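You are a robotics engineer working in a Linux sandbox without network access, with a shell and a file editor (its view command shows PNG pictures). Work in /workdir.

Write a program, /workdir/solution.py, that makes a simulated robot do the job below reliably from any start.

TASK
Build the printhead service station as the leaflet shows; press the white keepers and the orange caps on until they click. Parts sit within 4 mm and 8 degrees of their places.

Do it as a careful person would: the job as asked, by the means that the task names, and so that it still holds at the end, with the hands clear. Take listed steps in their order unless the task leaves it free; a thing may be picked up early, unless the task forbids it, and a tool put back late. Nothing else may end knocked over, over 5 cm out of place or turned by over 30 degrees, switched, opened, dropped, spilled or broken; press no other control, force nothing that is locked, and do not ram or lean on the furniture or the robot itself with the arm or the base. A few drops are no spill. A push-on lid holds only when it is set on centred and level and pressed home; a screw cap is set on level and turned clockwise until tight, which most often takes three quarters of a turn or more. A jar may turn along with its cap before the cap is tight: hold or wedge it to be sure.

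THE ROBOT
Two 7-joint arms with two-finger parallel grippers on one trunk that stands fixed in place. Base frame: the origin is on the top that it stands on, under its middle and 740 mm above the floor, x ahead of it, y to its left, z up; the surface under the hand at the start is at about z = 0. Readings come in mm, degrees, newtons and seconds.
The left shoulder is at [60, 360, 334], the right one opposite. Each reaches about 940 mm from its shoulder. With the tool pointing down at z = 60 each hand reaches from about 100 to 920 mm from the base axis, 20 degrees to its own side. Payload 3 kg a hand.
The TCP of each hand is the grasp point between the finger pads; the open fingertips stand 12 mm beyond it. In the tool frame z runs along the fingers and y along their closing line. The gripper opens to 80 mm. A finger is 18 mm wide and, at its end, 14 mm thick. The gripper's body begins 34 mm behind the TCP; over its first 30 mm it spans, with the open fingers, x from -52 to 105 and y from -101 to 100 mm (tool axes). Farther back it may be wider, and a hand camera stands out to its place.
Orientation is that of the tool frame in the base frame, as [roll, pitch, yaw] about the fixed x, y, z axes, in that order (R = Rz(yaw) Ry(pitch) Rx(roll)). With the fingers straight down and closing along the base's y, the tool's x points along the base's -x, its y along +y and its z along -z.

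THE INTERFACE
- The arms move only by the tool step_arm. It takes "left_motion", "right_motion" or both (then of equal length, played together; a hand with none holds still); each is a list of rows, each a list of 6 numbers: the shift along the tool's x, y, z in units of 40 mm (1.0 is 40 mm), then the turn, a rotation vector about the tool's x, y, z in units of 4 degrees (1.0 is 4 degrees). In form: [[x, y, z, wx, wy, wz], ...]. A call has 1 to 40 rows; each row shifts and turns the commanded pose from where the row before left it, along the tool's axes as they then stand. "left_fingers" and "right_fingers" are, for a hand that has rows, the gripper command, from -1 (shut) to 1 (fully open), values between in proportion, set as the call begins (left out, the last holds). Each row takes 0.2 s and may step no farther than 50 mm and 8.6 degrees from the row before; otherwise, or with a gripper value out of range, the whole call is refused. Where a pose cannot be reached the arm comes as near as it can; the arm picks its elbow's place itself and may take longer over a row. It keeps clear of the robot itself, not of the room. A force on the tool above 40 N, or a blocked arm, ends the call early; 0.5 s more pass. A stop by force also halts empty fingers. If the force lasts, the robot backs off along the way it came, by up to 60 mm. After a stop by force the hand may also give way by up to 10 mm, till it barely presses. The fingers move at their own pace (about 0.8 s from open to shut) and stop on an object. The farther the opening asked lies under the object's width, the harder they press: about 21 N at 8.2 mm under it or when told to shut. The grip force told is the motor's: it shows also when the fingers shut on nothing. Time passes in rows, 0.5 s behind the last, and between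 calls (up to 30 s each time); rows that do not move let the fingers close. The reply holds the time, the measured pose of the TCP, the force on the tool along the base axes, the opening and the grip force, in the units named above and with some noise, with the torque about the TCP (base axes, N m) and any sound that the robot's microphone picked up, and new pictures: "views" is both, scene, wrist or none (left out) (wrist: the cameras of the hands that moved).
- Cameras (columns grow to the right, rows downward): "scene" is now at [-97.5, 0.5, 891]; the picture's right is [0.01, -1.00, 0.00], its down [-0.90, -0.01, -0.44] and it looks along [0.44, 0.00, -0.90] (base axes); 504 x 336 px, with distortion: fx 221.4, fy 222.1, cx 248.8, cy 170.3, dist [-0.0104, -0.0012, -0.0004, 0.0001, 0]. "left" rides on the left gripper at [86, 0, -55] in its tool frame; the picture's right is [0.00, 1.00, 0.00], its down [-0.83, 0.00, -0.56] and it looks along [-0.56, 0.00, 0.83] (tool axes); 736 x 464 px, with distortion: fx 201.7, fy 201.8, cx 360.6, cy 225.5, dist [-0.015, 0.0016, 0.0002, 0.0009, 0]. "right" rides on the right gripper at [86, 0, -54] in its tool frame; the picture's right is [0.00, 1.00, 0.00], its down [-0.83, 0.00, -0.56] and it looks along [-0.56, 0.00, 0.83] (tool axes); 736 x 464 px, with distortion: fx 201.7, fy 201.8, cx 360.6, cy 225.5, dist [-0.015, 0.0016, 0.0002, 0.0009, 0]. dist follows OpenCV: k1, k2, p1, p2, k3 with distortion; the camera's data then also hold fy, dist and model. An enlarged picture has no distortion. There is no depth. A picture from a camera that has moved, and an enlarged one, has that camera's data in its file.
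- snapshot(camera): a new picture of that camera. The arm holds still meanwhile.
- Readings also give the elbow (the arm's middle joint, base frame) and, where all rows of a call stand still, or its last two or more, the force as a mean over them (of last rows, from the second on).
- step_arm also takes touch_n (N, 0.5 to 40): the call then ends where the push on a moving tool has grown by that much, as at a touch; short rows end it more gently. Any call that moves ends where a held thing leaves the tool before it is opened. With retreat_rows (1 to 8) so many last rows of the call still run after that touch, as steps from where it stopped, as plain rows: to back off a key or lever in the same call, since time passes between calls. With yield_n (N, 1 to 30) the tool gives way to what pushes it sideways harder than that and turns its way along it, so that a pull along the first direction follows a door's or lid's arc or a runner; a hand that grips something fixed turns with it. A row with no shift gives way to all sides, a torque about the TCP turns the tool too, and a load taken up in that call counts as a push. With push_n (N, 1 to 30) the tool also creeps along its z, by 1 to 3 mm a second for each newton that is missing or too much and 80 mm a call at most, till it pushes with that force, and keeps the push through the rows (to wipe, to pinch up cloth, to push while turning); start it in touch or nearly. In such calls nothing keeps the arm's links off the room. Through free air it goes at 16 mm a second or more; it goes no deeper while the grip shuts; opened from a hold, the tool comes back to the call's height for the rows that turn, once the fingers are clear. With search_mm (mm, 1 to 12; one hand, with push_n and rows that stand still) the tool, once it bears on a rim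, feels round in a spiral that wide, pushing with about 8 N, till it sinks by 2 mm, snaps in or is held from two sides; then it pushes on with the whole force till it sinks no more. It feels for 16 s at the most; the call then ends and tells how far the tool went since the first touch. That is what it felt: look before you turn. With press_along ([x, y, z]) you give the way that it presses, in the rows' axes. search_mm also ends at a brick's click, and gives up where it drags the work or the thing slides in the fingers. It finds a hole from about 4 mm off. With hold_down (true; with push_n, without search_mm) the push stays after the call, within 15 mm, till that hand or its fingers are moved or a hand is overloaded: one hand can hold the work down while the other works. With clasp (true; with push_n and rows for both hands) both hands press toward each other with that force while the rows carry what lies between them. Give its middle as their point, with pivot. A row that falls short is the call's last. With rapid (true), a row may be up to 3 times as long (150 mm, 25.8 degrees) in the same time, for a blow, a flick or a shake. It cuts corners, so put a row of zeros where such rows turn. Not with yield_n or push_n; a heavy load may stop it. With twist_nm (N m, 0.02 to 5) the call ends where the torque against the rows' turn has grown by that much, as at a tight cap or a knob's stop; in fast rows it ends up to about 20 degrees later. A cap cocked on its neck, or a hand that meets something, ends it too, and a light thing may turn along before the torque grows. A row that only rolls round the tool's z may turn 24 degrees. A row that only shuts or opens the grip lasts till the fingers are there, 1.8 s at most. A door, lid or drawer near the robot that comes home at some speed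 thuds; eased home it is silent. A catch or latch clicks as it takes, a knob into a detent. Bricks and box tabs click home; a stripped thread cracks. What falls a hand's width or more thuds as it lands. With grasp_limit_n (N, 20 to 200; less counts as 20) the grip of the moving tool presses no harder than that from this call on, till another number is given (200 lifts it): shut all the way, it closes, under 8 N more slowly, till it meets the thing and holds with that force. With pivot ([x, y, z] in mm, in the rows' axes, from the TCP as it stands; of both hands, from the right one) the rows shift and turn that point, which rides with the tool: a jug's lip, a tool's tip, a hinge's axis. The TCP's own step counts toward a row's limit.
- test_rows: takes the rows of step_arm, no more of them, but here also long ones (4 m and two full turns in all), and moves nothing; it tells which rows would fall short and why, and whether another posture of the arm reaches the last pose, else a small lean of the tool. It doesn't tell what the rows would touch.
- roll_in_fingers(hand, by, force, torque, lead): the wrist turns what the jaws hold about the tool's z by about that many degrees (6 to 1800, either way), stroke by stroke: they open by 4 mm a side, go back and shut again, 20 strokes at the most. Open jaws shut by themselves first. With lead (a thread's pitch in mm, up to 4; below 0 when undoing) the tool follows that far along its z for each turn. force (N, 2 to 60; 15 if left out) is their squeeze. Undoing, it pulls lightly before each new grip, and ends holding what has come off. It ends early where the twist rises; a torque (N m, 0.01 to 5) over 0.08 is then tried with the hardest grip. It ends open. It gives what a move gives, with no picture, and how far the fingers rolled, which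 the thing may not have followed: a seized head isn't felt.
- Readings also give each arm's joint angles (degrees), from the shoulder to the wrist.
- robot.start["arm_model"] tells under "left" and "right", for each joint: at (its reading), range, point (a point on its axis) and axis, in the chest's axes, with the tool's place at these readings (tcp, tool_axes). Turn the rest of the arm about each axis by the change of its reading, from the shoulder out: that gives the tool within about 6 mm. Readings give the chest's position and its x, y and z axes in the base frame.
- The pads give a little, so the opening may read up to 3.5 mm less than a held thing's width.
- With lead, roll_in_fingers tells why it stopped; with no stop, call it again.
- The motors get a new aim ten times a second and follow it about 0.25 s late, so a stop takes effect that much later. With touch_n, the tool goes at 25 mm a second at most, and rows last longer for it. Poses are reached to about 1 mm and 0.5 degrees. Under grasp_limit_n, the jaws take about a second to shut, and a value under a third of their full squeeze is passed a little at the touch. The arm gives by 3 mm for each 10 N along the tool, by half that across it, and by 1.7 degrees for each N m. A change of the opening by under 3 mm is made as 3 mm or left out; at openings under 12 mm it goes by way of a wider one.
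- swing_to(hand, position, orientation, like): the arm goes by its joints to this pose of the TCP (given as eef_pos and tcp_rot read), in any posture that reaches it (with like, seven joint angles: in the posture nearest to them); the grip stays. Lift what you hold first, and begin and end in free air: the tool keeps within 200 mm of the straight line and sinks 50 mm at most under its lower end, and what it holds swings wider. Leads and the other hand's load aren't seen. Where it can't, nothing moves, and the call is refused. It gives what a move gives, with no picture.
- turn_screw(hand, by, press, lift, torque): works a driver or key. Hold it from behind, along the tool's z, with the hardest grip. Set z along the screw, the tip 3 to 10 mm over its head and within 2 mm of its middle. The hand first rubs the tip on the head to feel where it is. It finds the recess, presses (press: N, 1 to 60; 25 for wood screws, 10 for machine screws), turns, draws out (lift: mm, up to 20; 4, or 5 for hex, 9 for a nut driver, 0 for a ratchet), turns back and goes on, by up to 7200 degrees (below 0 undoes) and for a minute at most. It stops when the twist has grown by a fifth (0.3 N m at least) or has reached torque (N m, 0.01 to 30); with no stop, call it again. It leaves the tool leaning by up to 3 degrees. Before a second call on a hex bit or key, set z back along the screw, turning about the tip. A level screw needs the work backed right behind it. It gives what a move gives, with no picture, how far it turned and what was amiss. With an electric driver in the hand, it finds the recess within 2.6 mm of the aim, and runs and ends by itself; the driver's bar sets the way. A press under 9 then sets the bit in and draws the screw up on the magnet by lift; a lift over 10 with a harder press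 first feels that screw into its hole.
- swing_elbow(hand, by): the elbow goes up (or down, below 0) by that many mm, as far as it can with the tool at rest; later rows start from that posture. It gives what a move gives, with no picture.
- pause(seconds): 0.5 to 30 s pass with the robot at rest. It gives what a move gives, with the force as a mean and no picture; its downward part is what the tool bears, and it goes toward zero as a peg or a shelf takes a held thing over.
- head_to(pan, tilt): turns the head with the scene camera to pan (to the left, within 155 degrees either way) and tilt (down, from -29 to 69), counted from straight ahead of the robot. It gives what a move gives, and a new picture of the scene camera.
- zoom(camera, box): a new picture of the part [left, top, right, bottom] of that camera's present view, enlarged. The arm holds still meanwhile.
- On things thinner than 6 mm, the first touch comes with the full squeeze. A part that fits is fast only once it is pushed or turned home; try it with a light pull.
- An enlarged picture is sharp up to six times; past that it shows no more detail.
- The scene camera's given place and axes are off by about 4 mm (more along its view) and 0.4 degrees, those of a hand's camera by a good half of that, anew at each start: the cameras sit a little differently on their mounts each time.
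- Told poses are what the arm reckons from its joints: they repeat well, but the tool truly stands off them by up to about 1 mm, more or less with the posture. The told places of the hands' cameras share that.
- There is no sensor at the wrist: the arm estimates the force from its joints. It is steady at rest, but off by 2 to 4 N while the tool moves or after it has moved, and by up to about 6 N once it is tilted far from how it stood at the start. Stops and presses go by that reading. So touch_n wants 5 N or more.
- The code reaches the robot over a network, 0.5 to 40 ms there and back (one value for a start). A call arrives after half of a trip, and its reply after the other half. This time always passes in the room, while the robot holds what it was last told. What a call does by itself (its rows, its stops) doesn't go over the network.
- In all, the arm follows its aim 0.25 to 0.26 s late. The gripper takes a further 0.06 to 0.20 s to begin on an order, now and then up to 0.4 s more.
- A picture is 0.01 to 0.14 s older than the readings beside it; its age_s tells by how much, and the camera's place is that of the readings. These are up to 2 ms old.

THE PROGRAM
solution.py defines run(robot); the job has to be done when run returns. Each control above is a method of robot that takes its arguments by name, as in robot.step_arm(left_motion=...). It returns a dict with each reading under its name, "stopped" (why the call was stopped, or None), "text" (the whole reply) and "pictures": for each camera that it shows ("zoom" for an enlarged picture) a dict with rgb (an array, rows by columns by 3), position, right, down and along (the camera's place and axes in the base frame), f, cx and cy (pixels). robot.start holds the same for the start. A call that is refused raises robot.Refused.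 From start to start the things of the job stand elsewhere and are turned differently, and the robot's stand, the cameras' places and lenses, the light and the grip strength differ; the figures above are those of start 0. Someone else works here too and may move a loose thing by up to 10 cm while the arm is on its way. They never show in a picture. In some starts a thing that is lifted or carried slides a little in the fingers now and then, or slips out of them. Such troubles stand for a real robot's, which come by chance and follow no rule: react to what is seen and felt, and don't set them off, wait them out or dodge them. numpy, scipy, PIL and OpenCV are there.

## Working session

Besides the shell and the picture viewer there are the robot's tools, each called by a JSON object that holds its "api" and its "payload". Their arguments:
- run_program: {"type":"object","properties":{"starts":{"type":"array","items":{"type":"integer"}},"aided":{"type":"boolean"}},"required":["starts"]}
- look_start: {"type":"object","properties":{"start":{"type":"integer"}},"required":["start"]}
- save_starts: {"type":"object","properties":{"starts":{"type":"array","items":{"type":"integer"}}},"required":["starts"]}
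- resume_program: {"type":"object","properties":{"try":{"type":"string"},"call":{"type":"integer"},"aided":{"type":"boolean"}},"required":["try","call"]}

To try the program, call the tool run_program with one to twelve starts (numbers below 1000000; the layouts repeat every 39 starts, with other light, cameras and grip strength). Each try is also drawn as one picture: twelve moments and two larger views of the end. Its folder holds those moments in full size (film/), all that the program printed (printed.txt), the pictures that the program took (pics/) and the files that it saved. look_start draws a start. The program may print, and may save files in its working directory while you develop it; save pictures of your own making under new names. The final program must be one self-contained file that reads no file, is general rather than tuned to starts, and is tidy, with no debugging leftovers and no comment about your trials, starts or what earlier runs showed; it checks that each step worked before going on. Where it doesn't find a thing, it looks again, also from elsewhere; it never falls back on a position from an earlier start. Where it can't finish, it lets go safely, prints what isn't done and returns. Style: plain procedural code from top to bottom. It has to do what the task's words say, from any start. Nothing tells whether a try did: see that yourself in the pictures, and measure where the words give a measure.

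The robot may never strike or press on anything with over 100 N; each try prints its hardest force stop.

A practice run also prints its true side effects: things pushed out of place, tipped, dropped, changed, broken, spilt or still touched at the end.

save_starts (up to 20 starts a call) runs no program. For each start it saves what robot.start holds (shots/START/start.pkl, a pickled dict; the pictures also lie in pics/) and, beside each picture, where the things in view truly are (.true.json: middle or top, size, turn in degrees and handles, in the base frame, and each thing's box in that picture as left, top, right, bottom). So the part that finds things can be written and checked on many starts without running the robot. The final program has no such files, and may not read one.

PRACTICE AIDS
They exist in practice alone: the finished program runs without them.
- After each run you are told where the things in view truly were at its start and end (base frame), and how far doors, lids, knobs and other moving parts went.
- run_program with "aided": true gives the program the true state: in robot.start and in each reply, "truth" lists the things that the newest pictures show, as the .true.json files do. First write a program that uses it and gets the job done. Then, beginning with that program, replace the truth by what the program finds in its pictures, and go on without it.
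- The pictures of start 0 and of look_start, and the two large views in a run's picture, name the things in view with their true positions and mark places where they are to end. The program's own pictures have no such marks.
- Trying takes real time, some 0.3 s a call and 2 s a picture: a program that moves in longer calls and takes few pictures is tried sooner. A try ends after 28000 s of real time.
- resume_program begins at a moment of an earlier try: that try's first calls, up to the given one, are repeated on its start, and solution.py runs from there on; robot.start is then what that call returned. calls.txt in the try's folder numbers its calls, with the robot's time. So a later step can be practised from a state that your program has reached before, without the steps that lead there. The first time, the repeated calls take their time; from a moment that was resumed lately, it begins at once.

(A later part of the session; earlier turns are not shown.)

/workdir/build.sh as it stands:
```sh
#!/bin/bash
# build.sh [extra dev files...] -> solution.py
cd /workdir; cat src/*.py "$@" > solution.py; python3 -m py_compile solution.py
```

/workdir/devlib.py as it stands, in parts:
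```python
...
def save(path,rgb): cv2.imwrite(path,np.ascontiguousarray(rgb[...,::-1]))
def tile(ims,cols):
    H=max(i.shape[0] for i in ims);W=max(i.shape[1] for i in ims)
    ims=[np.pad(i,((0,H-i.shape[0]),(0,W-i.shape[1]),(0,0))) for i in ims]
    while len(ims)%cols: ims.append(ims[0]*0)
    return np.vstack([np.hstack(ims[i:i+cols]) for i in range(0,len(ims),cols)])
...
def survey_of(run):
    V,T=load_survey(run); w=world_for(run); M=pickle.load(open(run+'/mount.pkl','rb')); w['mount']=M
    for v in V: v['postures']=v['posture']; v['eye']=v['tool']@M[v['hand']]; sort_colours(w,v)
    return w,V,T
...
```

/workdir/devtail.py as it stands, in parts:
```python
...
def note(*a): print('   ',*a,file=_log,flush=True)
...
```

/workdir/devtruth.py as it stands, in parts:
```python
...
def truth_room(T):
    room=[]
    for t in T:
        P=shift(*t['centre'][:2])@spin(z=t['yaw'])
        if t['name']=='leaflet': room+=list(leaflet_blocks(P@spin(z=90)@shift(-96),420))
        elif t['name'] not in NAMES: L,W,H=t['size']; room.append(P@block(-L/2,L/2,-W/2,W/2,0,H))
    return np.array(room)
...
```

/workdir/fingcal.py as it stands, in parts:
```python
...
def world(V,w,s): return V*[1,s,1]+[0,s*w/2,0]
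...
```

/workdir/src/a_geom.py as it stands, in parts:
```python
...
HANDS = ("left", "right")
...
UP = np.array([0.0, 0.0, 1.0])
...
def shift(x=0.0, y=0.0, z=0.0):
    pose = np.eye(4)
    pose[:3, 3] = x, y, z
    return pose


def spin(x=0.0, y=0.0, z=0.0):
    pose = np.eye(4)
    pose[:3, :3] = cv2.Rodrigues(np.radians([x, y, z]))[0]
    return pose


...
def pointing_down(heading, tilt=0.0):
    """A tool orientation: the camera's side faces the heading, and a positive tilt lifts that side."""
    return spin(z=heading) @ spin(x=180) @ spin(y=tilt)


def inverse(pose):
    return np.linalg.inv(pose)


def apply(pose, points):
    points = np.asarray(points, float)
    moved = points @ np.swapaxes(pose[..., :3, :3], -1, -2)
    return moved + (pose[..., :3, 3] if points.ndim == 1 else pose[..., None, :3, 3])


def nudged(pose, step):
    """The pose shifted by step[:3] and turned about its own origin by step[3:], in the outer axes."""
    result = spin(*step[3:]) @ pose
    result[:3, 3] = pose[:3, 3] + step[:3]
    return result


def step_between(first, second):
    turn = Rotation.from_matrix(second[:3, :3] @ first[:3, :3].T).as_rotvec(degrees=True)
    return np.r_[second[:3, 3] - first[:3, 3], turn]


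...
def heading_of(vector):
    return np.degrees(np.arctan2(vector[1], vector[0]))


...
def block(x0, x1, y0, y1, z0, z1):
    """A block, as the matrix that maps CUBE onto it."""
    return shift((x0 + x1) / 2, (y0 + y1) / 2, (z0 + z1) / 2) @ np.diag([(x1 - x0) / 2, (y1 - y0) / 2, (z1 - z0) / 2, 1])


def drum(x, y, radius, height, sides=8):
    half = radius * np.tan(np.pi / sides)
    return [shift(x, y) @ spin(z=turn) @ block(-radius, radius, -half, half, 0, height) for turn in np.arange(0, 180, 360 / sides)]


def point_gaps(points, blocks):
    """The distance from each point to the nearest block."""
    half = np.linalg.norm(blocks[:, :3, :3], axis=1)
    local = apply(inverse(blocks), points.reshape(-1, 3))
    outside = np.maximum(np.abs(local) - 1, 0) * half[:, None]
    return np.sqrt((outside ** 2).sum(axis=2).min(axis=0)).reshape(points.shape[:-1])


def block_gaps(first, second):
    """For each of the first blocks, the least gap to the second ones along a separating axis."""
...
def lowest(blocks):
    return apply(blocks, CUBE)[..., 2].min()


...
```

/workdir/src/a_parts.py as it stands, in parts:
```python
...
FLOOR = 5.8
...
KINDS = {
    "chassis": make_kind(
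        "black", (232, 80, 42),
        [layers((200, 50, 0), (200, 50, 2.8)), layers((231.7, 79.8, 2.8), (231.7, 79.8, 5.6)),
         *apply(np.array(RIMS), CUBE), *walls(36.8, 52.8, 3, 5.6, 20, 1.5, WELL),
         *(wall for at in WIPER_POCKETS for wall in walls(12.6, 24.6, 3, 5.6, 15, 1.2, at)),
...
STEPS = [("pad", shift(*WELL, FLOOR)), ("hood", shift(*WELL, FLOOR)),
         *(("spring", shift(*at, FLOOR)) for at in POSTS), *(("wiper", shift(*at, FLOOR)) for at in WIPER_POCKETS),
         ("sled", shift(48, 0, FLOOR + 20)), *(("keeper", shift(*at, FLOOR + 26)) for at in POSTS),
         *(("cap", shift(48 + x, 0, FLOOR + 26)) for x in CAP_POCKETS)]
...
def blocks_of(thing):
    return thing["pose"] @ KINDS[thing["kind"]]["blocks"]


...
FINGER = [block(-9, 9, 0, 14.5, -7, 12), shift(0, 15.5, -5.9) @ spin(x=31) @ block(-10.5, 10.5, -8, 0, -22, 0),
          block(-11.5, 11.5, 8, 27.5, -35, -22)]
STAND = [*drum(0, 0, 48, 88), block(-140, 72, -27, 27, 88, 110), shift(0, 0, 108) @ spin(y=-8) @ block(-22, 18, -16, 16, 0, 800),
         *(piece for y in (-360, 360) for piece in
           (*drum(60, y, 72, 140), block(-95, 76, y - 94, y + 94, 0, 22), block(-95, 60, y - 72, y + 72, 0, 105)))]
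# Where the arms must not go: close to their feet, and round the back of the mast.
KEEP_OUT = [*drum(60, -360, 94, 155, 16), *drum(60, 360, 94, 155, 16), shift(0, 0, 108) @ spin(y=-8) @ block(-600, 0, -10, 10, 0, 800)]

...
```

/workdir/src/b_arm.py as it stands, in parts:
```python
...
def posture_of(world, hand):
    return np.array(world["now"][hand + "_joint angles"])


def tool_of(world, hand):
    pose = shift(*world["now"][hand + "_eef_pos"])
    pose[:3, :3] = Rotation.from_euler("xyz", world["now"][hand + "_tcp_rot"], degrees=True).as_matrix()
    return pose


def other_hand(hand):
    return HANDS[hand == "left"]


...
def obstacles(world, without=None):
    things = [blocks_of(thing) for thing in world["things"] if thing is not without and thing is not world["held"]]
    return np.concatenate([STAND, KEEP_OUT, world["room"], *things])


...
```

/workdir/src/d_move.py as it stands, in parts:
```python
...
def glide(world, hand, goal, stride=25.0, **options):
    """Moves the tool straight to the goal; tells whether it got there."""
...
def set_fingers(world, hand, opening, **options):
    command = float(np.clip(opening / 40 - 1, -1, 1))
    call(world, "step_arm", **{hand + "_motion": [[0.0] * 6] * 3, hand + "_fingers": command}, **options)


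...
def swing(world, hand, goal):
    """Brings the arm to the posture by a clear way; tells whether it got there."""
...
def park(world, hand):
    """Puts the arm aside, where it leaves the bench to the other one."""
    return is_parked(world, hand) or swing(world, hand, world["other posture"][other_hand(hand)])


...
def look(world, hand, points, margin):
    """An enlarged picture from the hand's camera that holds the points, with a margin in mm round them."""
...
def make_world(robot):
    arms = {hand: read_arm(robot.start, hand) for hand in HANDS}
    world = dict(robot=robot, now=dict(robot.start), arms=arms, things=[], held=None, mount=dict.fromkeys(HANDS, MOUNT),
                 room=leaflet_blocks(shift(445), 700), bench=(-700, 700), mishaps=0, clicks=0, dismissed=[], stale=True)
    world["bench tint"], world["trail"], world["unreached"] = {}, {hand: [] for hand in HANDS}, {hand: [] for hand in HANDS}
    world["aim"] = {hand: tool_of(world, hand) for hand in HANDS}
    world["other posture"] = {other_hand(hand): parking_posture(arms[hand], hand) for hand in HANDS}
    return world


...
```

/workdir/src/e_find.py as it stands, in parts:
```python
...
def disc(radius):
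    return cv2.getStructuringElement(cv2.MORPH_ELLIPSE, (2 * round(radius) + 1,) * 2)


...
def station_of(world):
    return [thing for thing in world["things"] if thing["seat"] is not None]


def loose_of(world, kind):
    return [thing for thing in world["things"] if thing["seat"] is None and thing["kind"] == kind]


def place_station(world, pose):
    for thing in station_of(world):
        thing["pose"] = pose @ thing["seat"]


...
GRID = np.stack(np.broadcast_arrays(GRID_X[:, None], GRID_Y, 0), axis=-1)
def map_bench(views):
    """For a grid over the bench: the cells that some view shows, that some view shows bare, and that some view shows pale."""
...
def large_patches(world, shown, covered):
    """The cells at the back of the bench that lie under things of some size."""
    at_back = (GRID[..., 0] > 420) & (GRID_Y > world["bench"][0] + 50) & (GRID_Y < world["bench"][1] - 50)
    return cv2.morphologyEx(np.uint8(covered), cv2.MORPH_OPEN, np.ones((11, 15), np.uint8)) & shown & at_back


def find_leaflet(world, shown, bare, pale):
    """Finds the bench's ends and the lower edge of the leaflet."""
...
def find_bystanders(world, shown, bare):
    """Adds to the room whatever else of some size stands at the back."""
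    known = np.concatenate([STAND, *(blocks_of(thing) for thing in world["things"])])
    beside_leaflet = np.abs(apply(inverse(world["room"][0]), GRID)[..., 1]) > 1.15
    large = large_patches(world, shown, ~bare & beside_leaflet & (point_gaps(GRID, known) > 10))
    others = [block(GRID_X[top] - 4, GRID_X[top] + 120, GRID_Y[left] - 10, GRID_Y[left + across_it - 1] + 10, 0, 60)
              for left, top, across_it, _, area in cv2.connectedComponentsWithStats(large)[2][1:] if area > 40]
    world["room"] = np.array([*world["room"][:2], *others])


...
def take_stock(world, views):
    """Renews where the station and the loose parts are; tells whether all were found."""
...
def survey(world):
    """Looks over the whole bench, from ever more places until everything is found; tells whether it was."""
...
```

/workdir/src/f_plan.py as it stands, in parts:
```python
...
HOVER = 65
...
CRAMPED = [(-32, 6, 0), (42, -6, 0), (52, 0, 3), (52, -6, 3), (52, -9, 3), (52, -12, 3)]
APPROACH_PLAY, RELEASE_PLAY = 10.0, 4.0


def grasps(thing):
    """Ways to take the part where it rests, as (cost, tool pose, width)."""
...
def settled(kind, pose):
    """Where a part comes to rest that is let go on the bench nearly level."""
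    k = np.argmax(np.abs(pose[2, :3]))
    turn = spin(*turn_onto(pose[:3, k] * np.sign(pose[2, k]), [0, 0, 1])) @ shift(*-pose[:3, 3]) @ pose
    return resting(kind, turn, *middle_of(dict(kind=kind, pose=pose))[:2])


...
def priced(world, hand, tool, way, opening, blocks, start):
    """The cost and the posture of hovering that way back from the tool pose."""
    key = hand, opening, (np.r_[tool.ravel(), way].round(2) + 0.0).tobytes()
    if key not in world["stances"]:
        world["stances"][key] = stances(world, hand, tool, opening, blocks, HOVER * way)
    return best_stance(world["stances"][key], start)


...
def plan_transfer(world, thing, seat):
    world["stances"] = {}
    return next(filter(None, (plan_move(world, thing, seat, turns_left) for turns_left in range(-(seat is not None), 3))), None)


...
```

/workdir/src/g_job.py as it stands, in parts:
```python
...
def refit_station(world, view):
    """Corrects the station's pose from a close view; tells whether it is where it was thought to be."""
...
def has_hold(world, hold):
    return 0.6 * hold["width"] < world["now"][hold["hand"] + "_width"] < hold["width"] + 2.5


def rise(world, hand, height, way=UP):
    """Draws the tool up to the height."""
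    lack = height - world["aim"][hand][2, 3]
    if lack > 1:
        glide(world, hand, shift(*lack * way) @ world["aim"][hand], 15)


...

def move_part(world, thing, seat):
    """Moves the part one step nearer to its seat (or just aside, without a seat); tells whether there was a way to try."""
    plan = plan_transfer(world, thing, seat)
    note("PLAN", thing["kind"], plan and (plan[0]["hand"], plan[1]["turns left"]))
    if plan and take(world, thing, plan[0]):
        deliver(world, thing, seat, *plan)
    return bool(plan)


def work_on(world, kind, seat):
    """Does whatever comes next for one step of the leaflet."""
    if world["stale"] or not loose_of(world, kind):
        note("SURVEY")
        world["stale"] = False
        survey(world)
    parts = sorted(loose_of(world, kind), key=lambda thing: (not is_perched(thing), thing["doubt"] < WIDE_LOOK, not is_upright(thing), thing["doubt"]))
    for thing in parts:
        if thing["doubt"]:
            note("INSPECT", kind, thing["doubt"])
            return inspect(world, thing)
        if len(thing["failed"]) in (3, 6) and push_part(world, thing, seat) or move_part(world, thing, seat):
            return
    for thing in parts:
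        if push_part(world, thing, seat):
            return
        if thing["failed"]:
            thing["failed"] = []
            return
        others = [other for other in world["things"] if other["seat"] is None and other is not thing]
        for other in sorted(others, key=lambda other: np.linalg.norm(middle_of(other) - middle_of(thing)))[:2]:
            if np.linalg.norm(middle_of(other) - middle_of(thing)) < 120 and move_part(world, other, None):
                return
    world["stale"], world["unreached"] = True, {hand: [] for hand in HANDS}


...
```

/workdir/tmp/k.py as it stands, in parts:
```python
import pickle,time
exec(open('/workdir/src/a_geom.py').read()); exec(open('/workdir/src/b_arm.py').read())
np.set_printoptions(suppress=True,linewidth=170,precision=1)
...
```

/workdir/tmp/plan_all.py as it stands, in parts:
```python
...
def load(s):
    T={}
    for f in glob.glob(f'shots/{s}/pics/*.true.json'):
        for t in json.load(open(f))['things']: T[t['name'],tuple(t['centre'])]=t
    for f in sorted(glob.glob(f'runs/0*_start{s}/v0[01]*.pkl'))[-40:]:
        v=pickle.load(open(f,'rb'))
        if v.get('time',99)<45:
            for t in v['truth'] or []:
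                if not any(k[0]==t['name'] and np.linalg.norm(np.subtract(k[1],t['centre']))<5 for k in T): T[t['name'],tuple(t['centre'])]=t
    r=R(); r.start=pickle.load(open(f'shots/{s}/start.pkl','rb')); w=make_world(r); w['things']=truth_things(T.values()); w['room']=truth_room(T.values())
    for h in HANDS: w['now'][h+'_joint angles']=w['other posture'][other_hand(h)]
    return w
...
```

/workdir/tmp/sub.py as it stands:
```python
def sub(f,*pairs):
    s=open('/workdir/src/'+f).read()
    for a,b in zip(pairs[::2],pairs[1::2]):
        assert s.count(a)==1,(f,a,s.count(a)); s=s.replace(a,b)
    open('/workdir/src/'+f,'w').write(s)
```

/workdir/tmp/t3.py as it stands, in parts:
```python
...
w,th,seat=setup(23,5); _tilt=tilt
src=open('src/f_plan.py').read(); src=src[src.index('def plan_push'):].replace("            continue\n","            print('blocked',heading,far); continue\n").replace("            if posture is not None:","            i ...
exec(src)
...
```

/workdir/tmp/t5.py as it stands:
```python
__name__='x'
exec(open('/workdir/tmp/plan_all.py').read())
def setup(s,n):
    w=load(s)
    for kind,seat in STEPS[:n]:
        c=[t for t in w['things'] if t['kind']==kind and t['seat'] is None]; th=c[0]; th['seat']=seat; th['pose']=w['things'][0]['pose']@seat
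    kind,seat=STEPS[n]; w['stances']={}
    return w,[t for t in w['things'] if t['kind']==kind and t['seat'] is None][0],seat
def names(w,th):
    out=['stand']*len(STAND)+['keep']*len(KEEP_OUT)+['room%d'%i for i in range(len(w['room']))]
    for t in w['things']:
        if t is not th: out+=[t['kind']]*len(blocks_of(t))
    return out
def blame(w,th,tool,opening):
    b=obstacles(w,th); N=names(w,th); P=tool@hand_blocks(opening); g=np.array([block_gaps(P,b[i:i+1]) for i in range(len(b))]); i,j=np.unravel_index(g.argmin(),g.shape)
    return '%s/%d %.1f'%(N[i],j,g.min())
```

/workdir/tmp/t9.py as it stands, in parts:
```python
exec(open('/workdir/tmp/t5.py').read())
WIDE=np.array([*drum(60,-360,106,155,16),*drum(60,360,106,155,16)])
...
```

```bash
cd /workdir; cat > tmp/t10.py <<'E'
exec(open('/workdir/tmp/t5.py').read())
for s in range(26):
    T={}
    for f in glob.glob(f'shots/{s}/pics/*.true.json'):
        for t in json.load(open(f))['things']: T[t['name'],tuple(t['centre'])]=t
    for f in sorted(glob.glob(f'runs/0*_start{s}/v0[01]*.pkl'))[-40:]:
        v=pickle.load(open(f,'rb'))
        if v.get('time',99)<45:
            for t in v['truth'] or []:
                if not any(k[0]==t['name'] and np.linalg.norm(np.subtract(k[1],t['centre']))<5 for k in T): T[t['name'],tuple(t['centre'])]=t
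    w=load(s)
    out=[]
    for t in T.values():
        if t['name'] not in NAMES and t['name']!='leaflet':
            P=shift(*t['centre'][:2])@spin(z=t['yaw']); L,W,H=t['size']; b=(P@block(-L/2,L/2,-W/2,W/2,0,H))[None]
            g=sorted((round(block_gaps(blocks_of(x),b).min()),x['kind']) for x in w['things'])[:2]
            out.append((t['name'],t['centre'],t['size'],t['yaw'],g))
    g=sorted((round(block_gaps(blocks_of(x),w['room'][:1]).min()),x['kind'],int(x['pose'][0,3])) for x in w['things'])[:1]
    print(s,*out,'leaflet',g)
E
python3 tmp/t10.py; cat tmp/det3.py
```

```text
0 ('pack of surface wipes', [551.0, 345.0, 27.0], [215.0, 112.0, 53.0], -83.0, [(120, 'pad'), (158, 'wiper')]) ('mug', [551.0, 735.0, 48.0], [116.0, 78.0, 95.0], -125.0, [(420, 'wiper'), (434, 'pad')]) leaflet [(120, 'pad', 360)]
1 ('pack of surface wipes', [601.0, 545.0, 27.0], [215.0, 112.0, 53.0], -83.0, [(171, 'pad'), (210, 'spring')]) ('sticky notes', [601.0, -715.0, 5.0], [76.0, 76.0, 10.0], -102.0, [(372, 'keeper'), (431, 'sled')]) leaflet [(75, 'pad', 410)]
2 ('pack of surface wipes', [551.0, 445.0, 27.0], [215.0, 112.0, 53.0], -83.0, [(132, 'hood'), (218, 'chassis')]) leaflet [(49, 'wiper', 395)]
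3 ('pack of surface wipes', [601.0, 445.0, 27.0], [215.0, 112.0, 53.0], -83.0, [(124, 'wiper'), (176, 'spring')]) leaflet [(38, 'cap', 468)]
4 ('pack of surface wipes', [601.0, 495.0, 27.0], [215.0, 112.0, 53.0], -83.0, [(168, 'pad'), (178, 'wiper')]) ('sticky notes', [601.0, -765.0, 5.0], [76.0, 76.0, 10.0], -102.0, [(441, 'cap'), (496, 'cap')]) leaflet [(168, 'pad', 454)]
5 ('pack of surface wipes', [601.0, 395.0, 27.0], [215.0, 112.0, 53.0], -83.0, [(149, 'hood'), (196, 'spring')]) leaflet [(27, 'cap', 522)]
6 ('pack of surface wipes', [601.0, 595.0, 27.0], [215.0, 112.0, 53.0], -83.0, [(191, 'hood'), (203, 'wiper')]) ('sticky notes', [601.0, -665.0, 5.0], [76.0, 76.0, 10.0], -102.0, [(500, 'cap'), (517, 'keeper')]) leaflet [(48, 'sled', 449)]
7 ('pack of surface wipes', [601.0, 295.0, 27.0], [215.0, 112.0, 53.0], -83.0, [(174, 'hood'), (198, 'wiper')]) ('mug', [601.0, 685.0, 48.0], [116.0, 78.0, 95.0], -125.0, [(505, 'sled'), (549, 'wiper')]) leaflet [(27, 'wiper', 474)]
8 ('pack of surface wipes', [601.0, 495.0, 27.0], [215.0, 112.0, 53.0], -83.0, [(149, 'hood'), (171, 'wiper')]) ('sticky notes', [601.0, -765.0, 5.0], [76.0, 76.0, 10.0], -102.0, [(432, 'cap'), (505, 'cap')]) leaflet [(35, 'sled', 436)]
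9 ('pack of surface wipes', [601.0, 395.0, 27.0], [215.0, 112.0, 53.0], -83.0, [(116, 'pad'), (185, 'sled')]) ('mug', [601.0, 785.0, 48.0], [116.0, 78.0, 95.0], -125.0, [(482, 'pad'), (524, 'wiper')]) leaflet [(30, 'pad', 454)]
10 ('pack of surface wipes', [601.0, 445.0, 27.0], [215.0, 112.0, 53.0], -83.0, [(150, 'spring'), (161, 'hood')]) leaflet [(43, 'keeper', 450)]
11 ('pack of surface wipes', [601.0, 495.0, 27.0], [215.0, 112.0, 53.0], -83.0, [(79, 'hood'), (178, 'spring')]) leaflet [(16, 'keeper', 490)]
12 ('pack of surface wipes', [601.0, 345.0, 27.0], [215.0, 112.0, 53.0], -83.0, [(111, 'wiper'), (207, 'hood')]) ('mug', [601.0, 735.0, 48.0], [116.0, 78.0, 95.0], -125.0, [(451, 'hood'), (460, 'wiper')]) leaflet [(69, 'spring', 437)]
13 ('pack of surface wipes', [601.0, 395.0, 27.0], [215.0, 112.0, 53.0], -83.0, [(219, 'pad'), (225, 'chassis')]) ('mug', [601.0, 785.0, 48.0], [116.0, 78.0, 95.0], -125.0, [(456, 'wiper'), (508, 'pad')]) leaflet [(21, 'sled', 458)]
14 leaflet [(57, 'sled', 430)]
15 ('pack of surface wipes', [551.0, 445.0, 27.0], [215.0, 112.0, 53.0], -83.0, [(185, 'hood'), (217, 'chassis')]) leaflet [(30, 'hood', 395)]
16 ('pack of surface wipes', [551.0, 445.0, 27.0], [215.0, 112.0, 53.0], -83.0, [(139, 'wiper'), (200, 'pad')]) leaflet [(30, 'cap', 421)]
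17 ('pack of surface wipes', [601.0, 495.0, 27.0], [215.0, 112.0, 53.0], -83.0, [(94, 'spring'), (171, 'wiper')]) leaflet [(33, 'spring', 466)]
18 ('pack of surface wipes', [601.0, 495.0, 27.0], [215.0, 112.0, 53.0], -83.0, [(94, 'pad'), (228, 'wiper')]) ('sticky notes', [601.0, -765.0, 5.0], [76.0, 76.0, 10.0], -102.0, [(420, 'cap'), (431, 'sled')]) leaflet [(41, 'pad', 447)]
19 ('pack of surface wipes', [551.0, 495.0, 27.0], [215.0, 112.0, 53.0], -83.0, [(112, 'wiper'), (176, 'wiper')]) leaflet [(32, 'spring', 426)]
20 ('pack of surface wipes', [601.0, 395.0, 27.0], [215.0, 112.0, 53.0], -83.0, [(57, 'wiper'), (121, 'hood')]) leaflet [(33, 'hood', 441)]
21 ('pack of surface wipes', [551.0, 445.0, 27.0], [215.0, 112.0, 53.0], -83.0, [(117, 'hood'), (192, 'spring')]) leaflet [(45, 'spring', 392)]
22 ('pack of surface wipes', [601.0, 295.0, 27.0], [215.0, 112.0, 53.0], -83.0, [(165, 'sled'), (288, 'spring')]) ('mug', [601.0, 685.0, 48.0], [116.0, 78.0, 95.0], -125.0, [(452, 'pad'), (496, 'spring')]) leaflet [(38, 'cap', 471)]
23 ('pack of surface wipes', [601.0, 345.0, 27.0], [215.0, 112.0, 53.0], -83.0, [(31, 'wiper'), (102, 'spring')]) ('mug', [601.0, 735.0, 48.0], [116.0, 78.0, 95.0], -125.0, [(409, 'wiper'), (435, 'spring')]) leaflet [(37, 'keeper', 427)]
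24 ('pack of surface wipes', [601.0, 295.0, 27.0], [215.0, 112.0, 53.0], -83.0, [(153, 'hood'), (224, 'chassis')]) ('mug', [601.0, 685.0, 48.0], [116.0, 78.0, 95.0], -125.0, [(565, 'wiper'), (572, 'pad')]) leaflet [(37, 'sled', 458)]
25 ('pack of surface wipes', [601.0, 495.0, 27.0], [215.0, 112.0, 53.0], -83.0, [(219, 'hood'), (265, 'spring')]) ('sticky notes', [601.0, -765.0, 5.0], [76.0, 76.0, 10.0], -102.0, [(419, 'sled'), (504, 'keeper')]) leaflet [(25, 'cap', 466)]
import os
exec(open('/workdir/devlib.py').read())
def check(w,T):
    truth=truth_things(T); o=''; worst=0
    for t in truth:
        m=[s for s in w['things'] if s['kind']==t['kind'] and np.linalg.norm((middle_of(s)-middle_of(t))[:2])<15]
        if not m: o+=' MISS-'+t['kind']; continue
        p=m[0]['pose']; k=t['kind']; worst=max(worst,np.linalg.norm((middle_of(m[0])-middle_of(t))[:2]))
        if not(same_rest('station' if k=='chassis' else k,p,t['pose'],20) or (k=='cap' and same_rest(k,p@shift(z=18)@spin(x=180),t['pose'],20))): o+=' WRONG-%s(%.1f,%.1f)'%(k,p[2,2],p[2,0])
    return 'n=%d worst %.0fmm'%(len(w['things']),worst)+o
for run in sorted(glob.glob('runs/012_*')) if len(sys.argv)<2 else sys.argv[1:]:
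    t0=time.time()
    if os.path.exists(run+'/truth.pkl'): w,V,T=survey_of(run)
    else:
        w=world_for(run); V=[sort_colours(w,load_view(f'{run}/v{n:03d}.pkl')) for n in range(5,13)]; T=None
    sh,ba,pa=map_bench(V); find_leaflet(w,sh,ba,pa); ok=take_stock(w,V); find_bystanders(w,sh,ba)
    f=lambda b:apply(b,[-1,0,-1])[:2].round().tolist()
    print(run[5:],'%.0fs'%(time.time()-t0),ok,check(w,T) if T else len(w['things']),'leaf',f(w['room'][0]),round(2*np.linalg.norm(w['room'][0][:3,1])),round(heading_of(w['room'][0][:,1])),'true',T and [(f(b),round(heading_of(b[:,1]))) for b in truth_room(T) if 200<np.linalg.norm(b[:3,1])<220],'others',[(f(b),round(2*b[1,1])) for b in w['room'][2:]],flush=True)
```

```bash
cd /workdir; cat > tmp/t11.py <<'E'
exec(open('/workdir/tmp/t5.py').read())
w,V,T=survey_of('runs/012_start23')
sh,ba,pa=map_bench(V); find_leaflet(w,sh,ba,pa); ok=take_stock(w,V); find_bystanders(w,sh,ba)
im=np.zeros(sh.shape+(3,),np.uint8); im[sh]=(60,60,60); im[sh&~ba]=(200,200,200)
im=cv2.resize(im,None,fx=4,fy=4,interpolation=cv2.INTER_NEAREST)
def poly(b,col):
    c=apply(b,[(-1,-1,-1),(-1,1,-1),(1,1,-1),(1,-1,-1)]); cv2.polylines(im,[np.int32(np.c_[c[:,1]+800+2,c[:,0]-200+2])],True,col,1)
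for b in w['room'][[0,*range(2,len(w['room']))]]: poly(b,(255,0,0))
for b in truth_room(T): poly(b,(0,255,0))
save('tmp/a.png',tile([cv2.resize(im[200:,850:1350],None,fx=1.4,fy=1.4)]+[v['rgb'] for v in V if v['hand']=='left'][:3],2))
pickle.dump({k:w[k] for k in('room','things')},open('tmp/w23.pkl','wb'))
E
python3 tmp/t11.py
```

```text
(no output)
```

View /workdir/tmp/a.png

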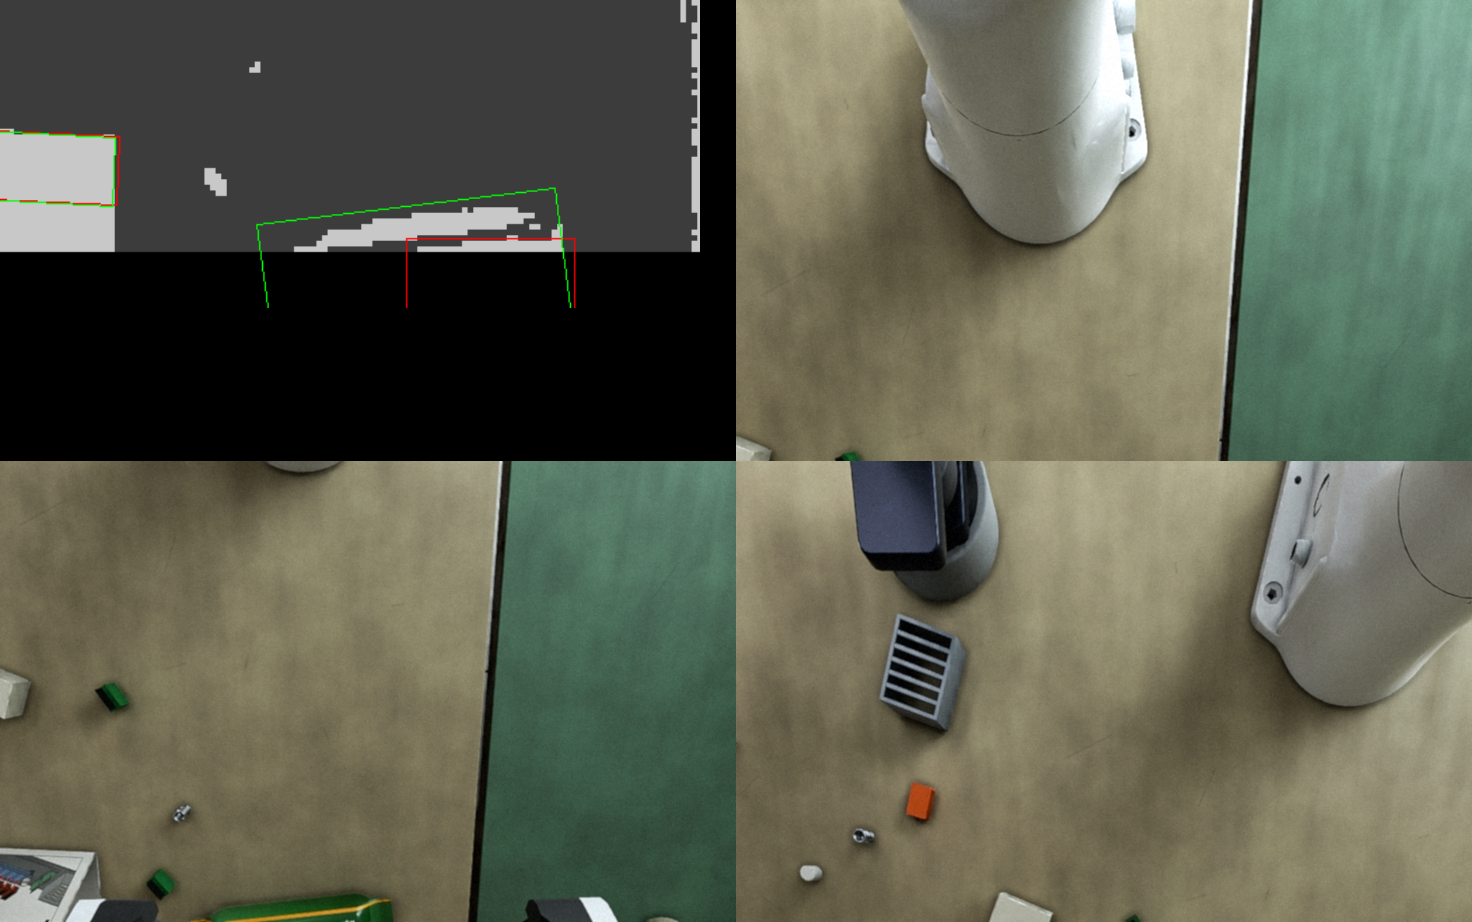

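```bash
cd /workdir; python3 - <<'E'
exec(open('tmp/sub.py').read())
sub('e_find.py','''    large = large_patches(world, shown, ~bare & beside_leaflet & (point_gaps(GRID, known) > 10))
''','''    covered = cv2.morphologyEx(np.uint8(~bare & beside_leaflet & (point_gaps(GRID, known) > 10)), cv2.MORPH_CLOSE, disc(2))
    large = large_patches(world, shown, covered)
''','GRID_Y[left + across_it - 1] + 10, 0, 60)','GRID_Y[left + across_it - 1] + 10, 0, 56)')
sub('f_plan.py','''APPROACH_PLAY, RELEASE_PLAY = 10.0, 4.0
''','''APPROACH_PLAY, RELEASE_PLAY = 10.0, 4.0
# Where the empty chassis can be gripped, by its well or a rim: (x, y, the hand's heading, width).
HANDLES = [(-86, 0, 0, 58.8), (-86, 0, 90, 42.8), *((x, y, 0, 2.7) for x in (30, 70) for y in (-38.5, 38.5))]
''')
open('src/f_plan.py','a').write('''

def seats_in_reach(world, pose, limit):
    """Whether each part can be brought to its seat below this cost, with room to spare, were the chassis at the pose."""
    things = [dict(kind=kind, pose=pose @ seat) for kind, seat in [("chassis", shift()), *STEPS]]
    while len(things) > 1:
        thing, world["stances"] = things.pop(), {}
        blocks = np.concatenate([obstacles(dict(world, things=things)), *(drum(*foot, 106, 155, 16) for foot in FEET)])
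        if not any(extra + priced(world, hand, tool, UP, width + RELEASE_PLAY, blocks, posture_of(world, hand))[0] < limit
                   for extra, tool, width in sorted(grasps(thing), key=lambda grasp: grasp[0]) if extra + 20 < limit for hand in HANDS):
            return False
    return True


def plan_drag(world):
    """A way to slide the empty chassis a little, to where its seats are in reach."""
    chassis = world["things"][0]
    blocks, pose = obstacles(world, chassis), chassis["pose"]
    room = min(block_gaps(blocks_of(chassis), blocks).min(), 12) - 1
    steps = [np.r_[far * spin(z=heading)[:3, 0], 0, 0, turn] for far in (20, 40) for heading in range(0, 360, 30) for turn in (0, -10, 10, -20, 20)]
    for limit, step in itertools.product((60, 85), sorted(steps, key=lambda step: np.linalg.norm(step * [1, 1, 0, 0, 0, 2]))):
        poses, options = [nudged(pose, part * step) for part in np.linspace(0, 1, 5)], []
        if any(block_gaps(at @ KINDS["chassis"]["blocks"], blocks).min() < room for at in poses) or not seats_in_reach(world, poses[-1], limit):
            continue
        world["stances"] = {}
        for hand, (x, y, heading, width), side, tilt in itertools.product(HANDS, HANDLES, (0, 180), (0, 16, -16)):
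            hold = shift(x, y) @ pointing_down(heading + side, tilt) @ shift(z=-12)
            hold[2, 3] += FLOOR + 2 - lowest(hold @ FINGER[0])
            cost, posture = priced(world, hand, pose @ hold, UP, width + APPROACH_PLAY, blocks, posture_of(world, hand))
            if posture is not None:
                cost += abs(tilt) + 20 * (width < 10) + max(priced(world, hand, at @ hold, UP, width + APPROACH_PLAY, blocks, posture)[0] for at in poses)
                options.append(dict(cost=cost, hand=hand, posture=posture, width=width, grip=inverse(hold), end=poses[-1] @ hold))
        if any(np.isfinite(option["cost"]) for option in options):
            return min(options, key=lambda option: option["cost"])
    return None
''')
sub('b_arm.py','''STAND = [*drum(0, 0, 48, 88)''','''FEET = (60, -360), (60, 360)
STAND = [*drum(0, 0, 48, 88)''','''*(piece for y in (-360, 360) for piece in
           (*drum(60, y, 72, 140),''','''*(piece for x, y in FEET for piece in
           (*drum(x, y, 72, 140),''','''KEEP_OUT = [*drum(60, -360, 94, 155, 16), *drum(60, 360, 94, 155, 16), shift''','''KEEP_OUT = [*(piece for foot in FEET for piece in drum(*foot, 94, 155, 16)), shift''')
sub('g_job.py','''def move_part(world, thing, seat):''','''def drag_chassis(world):
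    """Slides the empty chassis a little by one of its walls, and has the bench surveyed again."""
    plan = plan_drag(world)
    note("DRAG", plan and {k: plan[k] for k in ("cost", "hand", "width")}, plan and step_between(world["things"][0]["pose"], plan["end"] @ plan["grip"]))
    if not plan:
        world["dragged"] = True
        return
    hand, world["stale"] = plan["hand"], True
    if park(world, other_hand(hand)) and swing(world, hand, plan["posture"]):
        set_fingers(world, hand, plan["width"] + APPROACH_PLAY)
        found = refit_station(world, look(world, hand, plan["end"][:3, 3] - 15 * UP, 60))
        tool = world["things"][0]["pose"] @ inverse(plan["grip"])
        if found and glide(world, hand, shift(z=40) @ tool) and glide(world, hand, tool, 5, touch_n=7):
            set_fingers(world, hand, 0)
            world["dragged"] = has_hold(world, dict(plan))
            if world["dragged"]:
                glide(world, hand, plan["end"], 2, touch_n=12)
                place_station(world, settled("station", tool_of(world, hand) @ plan["grip"]))
            set_fingers(world, hand, plan["width"] + APPROACH_PLAY)
        rise(world, hand, tool[2, 3] + HOVER)


def move_part(world, thing, seat):''','''        survey(world)
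    parts =''','''        survey(world)
        if len(station_of(world)) == 1 and not world["dragged"] and not seats_in_reach(world, world["things"][0]["pose"], 90):
            return drag_chassis(world)
    parts =''','has_hold(world, dict(plan))','has_hold(world, plan)')
sub('d_move.py','dismissed=[], stale=True)','dismissed=[], stale=True, dragged=False)')
E
cat tmp/sub.py
cat > tmp/t12.py <<'E'
exec(open('/workdir/tmp/t5.py').read())
for s in (21,7,23,10,17):
    w=load(s); t0=time.time(); p=w['things'][0]['pose']
    print(s,seats_in_reach(w,p,90),round(time.time()-t0)); 
    q=plan_drag(w); print(q and ({k:q[k] for k in('cost','hand','width')},step_between(p,q['end']@q['grip']),tilt(q['end']),inverse(q['grip'])[:3,3]),round(time.time()-t0),flush=True)
E
python3 tmp/t12.py; python3 tmp/det3.py
```

```text
def sub(f,*pairs):
    s=open('/workdir/src/'+f).read()
    for a,b in zip(pairs[::2],pairs[1::2]):
        assert s.count(a)==1,(f,a,s.count(a)); s=s.replace(a,b)
    open('/workdir/src/'+f,'w').write(s)
012_start0 22s True n=14 worst 1mm leaf [466.0, -74.0] 432 90 true [([464.0, -75.0], 90)] others [([500.0, 372.0], 204)]
012_start1 21s True n=14 worst 1mm leaf [514.0, 126.0] 432 90 true [([514.0, 125.0], 90)] others [([544.0, 538.0], 168)]
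012_start10 22s True n=14 worst 3mm leaf [500.0, -30.0] 432 87 true [([498.0, -30.0], 87)] others [([548.0, 452.0], 236)]
012_start16 25s True n=14 worst 3mm leaf [458.0, 14.0] 432 91 true [([457.0, 11.0], 91)] others [([500.0, 470.0], 208)]
012_start18 22s True n=14 worst 4mm leaf [518.0, 70.0] 432 90 true [([514.0, 75.0], 90)] others [([548.0, 498.0], 224)]
012_start21 23s True n=14 worst 3mm leaf [451.0, 36.0] 436 92 true [([450.0, 29.0], 92)] others [([500.0, 454.0], 248)]
012_start23 23s True n=14 worst 2mm leaf [486.0, -80.0] 428 87 true [([485.0, -79.0], 87)] others [([548.0, 358.0], 216)]
012_start25 28s True n=14 worst 3mm leaf [514.0, 72.0] 428 90 true [([514.0, 75.0], 90)] others [([548.0, 510.0], 240)]
012_start3 28s True n=14 worst 2mm leaf [514.0, 26.0] 432 90 true [([514.0, 25.0], 90)] others [([552.0, 458.0], 224)]
012_start4 25s True n=14 worst 2mm leaf [515.0, 64.0] 428 89 true [([512.0, 64.0], 89)] others [([552.0, 502.0], 216)]
012_start7 35s True n=14 worst 3mm leaf [514.0, -126.0] 432 90 true [([514.0, -125.0], 90)] others [([548.0, 308.0], 212)]
012_start9 20s True n=14 worst 2mm leaf [509.0, 2.0] 432 88 true [([508.0, 4.0], 88)] others [([548.0, 410.0], 232)]Traceback (most recent call last):
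  File "<stdin>", line 47, in <module>
  File "<string>", line 4, in sub
AssertionError: ('b_arm.py', 'STAND = [*drum(0, 0, 48, 88)', 0)
Traceback (most recent call last):
  File "/workdir/tmp/t12.py", line 4, in <module>
    print(s,seats_in_reach(w,p,90),round(time.time()-t0));
            ~~~~~~~~~~~~~~^^^^^^^^
  File "/workdir/src/f_plan.py", line 194, in seats_in_reach
    blocks = np.concatenate([obstacles(dict(world, things=things)), *(drum(*foot, 106, 155, 16) for foot in FEET)])
                                                                                                            ^^^^
NameError: name 'FEET' is not defined
```

```bash
cd /workdir; grep -l "^STAND" src/*; python3 - <<'E'
exec(open('tmp/sub.py').read())
sub('a_parts.py','''STAND = [*drum(0, 0, 48, 88)''','''FEET = (60, -360), (60, 360)
STAND = [*drum(0, 0, 48, 88)''','''*(piece for y in (-360, 360) for piece in
           (*drum(60, y, 72, 140),''','''*(piece for x, y in FEET for piece in
           (*drum(x, y, 72, 140),''','''KEEP_OUT = [*drum(60, -360, 94, 155, 16), *drum(60, 360, 94, 155, 16), shift''','''KEEP_OUT = [*(piece for foot in FEET for piece in drum(*foot, 94, 155, 16)), shift''')
sub('g_job.py','''def move_part(world, thing, seat):''','''def drag_chassis(world):
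    """Slides the empty chassis a little by one of its walls, and has the bench surveyed again."""
    plan = plan_drag(world)
    note("DRAG", plan and {k: plan[k] for k in ("cost", "hand", "width")}, plan and step_between(world["things"][0]["pose"], plan["end"] @ plan["grip"]))
    if not plan:
        world["dragged"] = True
        return
    hand, world["stale"] = plan["hand"], True
    if park(world, other_hand(hand)) and swing(world, hand, plan["posture"]):
        set_fingers(world, hand, plan["width"] + APPROACH_PLAY)
        found = refit_station(world, look(world, hand, plan["end"][:3, 3] - 15 * UP, 60))
        tool = world["things"][0]["pose"] @ inverse(plan["grip"])
        if found and glide(world, hand, shift(z=40) @ tool) and glide(world, hand, tool, 5, touch_n=7):
            set_fingers(world, hand, 0)
            world["dragged"] = has_hold(world, plan)
            if world["dragged"]:
                glide(world, hand, plan["end"], 2, touch_n=12)
                place_station(world, settled("station", tool_of(world, hand) @ plan["grip"]))
            set_fingers(world, hand, plan["width"] + APPROACH_PLAY)
        rise(world, hand, tool[2, 3] + HOVER)


def move_part(world, thing, seat):''','''        survey(world)
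    parts =''','''        survey(world)
        if len(station_of(world)) == 1 and not world["dragged"] and not seats_in_reach(world, world["things"][0]["pose"], 90):
            return drag_chassis(world)
    parts =''')
sub('d_move.py','dismissed=[], stale=True)','dismissed=[], stale=True, dragged=False)')
E
python3 tmp/t12.py
cat > tmp/t13.py <<'E'
exec(open('/workdir/tmp/t5.py').read())
w,V,T=survey_of('runs/012_start23')
sh,ba,pa=map_bench(V); find_leaflet(w,sh,ba,pa); ok=take_stock(w,V); find_bystanders(w,sh,ba)
for h in HANDS: w['now'][h+'_joint angles']=w['other posture'][other_hand(h)]
th=max(loose_of(w,'wiper'),key=lambda t:t['pose'][0,3]); t0=time.time()
p=plan_transfer(w,th,STEPS[4][1]); print(p and (p[0]['hand'],p[0]['width'],tilt(p[0]['tool']),heading_of(p[0]['tool'][:,0]),p[1]['turns left']),time.time()-t0)
E
python3 tmp/t13.py
```

```text
src/a_parts.py
21 False 1
({'cost': np.float64(31.634763278669205), 'hand': 'right', 'width': 42.8}, array([-10.  , -17.32,   0.  ,   0.  ,   0.  ,  20.  ]), 0, array([-86. ,   0. ,  19.8])) 35
7 True 3
({'cost': np.float64(36.73834200410171), 'hand': 'left', 'width': 58.8}, array([20., -0.,  0.,  0.,  0.,  0.]), 0, array([-86. ,  -0. ,  19.8])) 18
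23 True 3
({'cost': np.float64(45.032514146681635), 'hand': 'left', 'width': 2.7}, array([20.,  0.,  0., -0.,  0.,  0.]), 0, array([70. , 38.5, 19.8])) 13
10 True 5
({'cost': np.float64(52.64268772654552), 'hand': 'right', 'width': 2.7}, array([20.,  0.,  0.,  0., -0.,  0.]), 0, array([ 70. , -38.5,  19.8])) 17
17 True 4
({'cost': np.float64(25.247188955965736), 'hand': 'right', 'width': 58.8}, array([20.,  0.,  0.,  0., -0.,  0.]), 0, array([-86. ,   0. ,  19.8])) 17
('left', np.float64(24.0), 0, np.float64(125.8273458247112), 0) 2.167168140411377
```

```bash
cd /workdir; ./build.sh devtail.py
```

```text
(no output)
```

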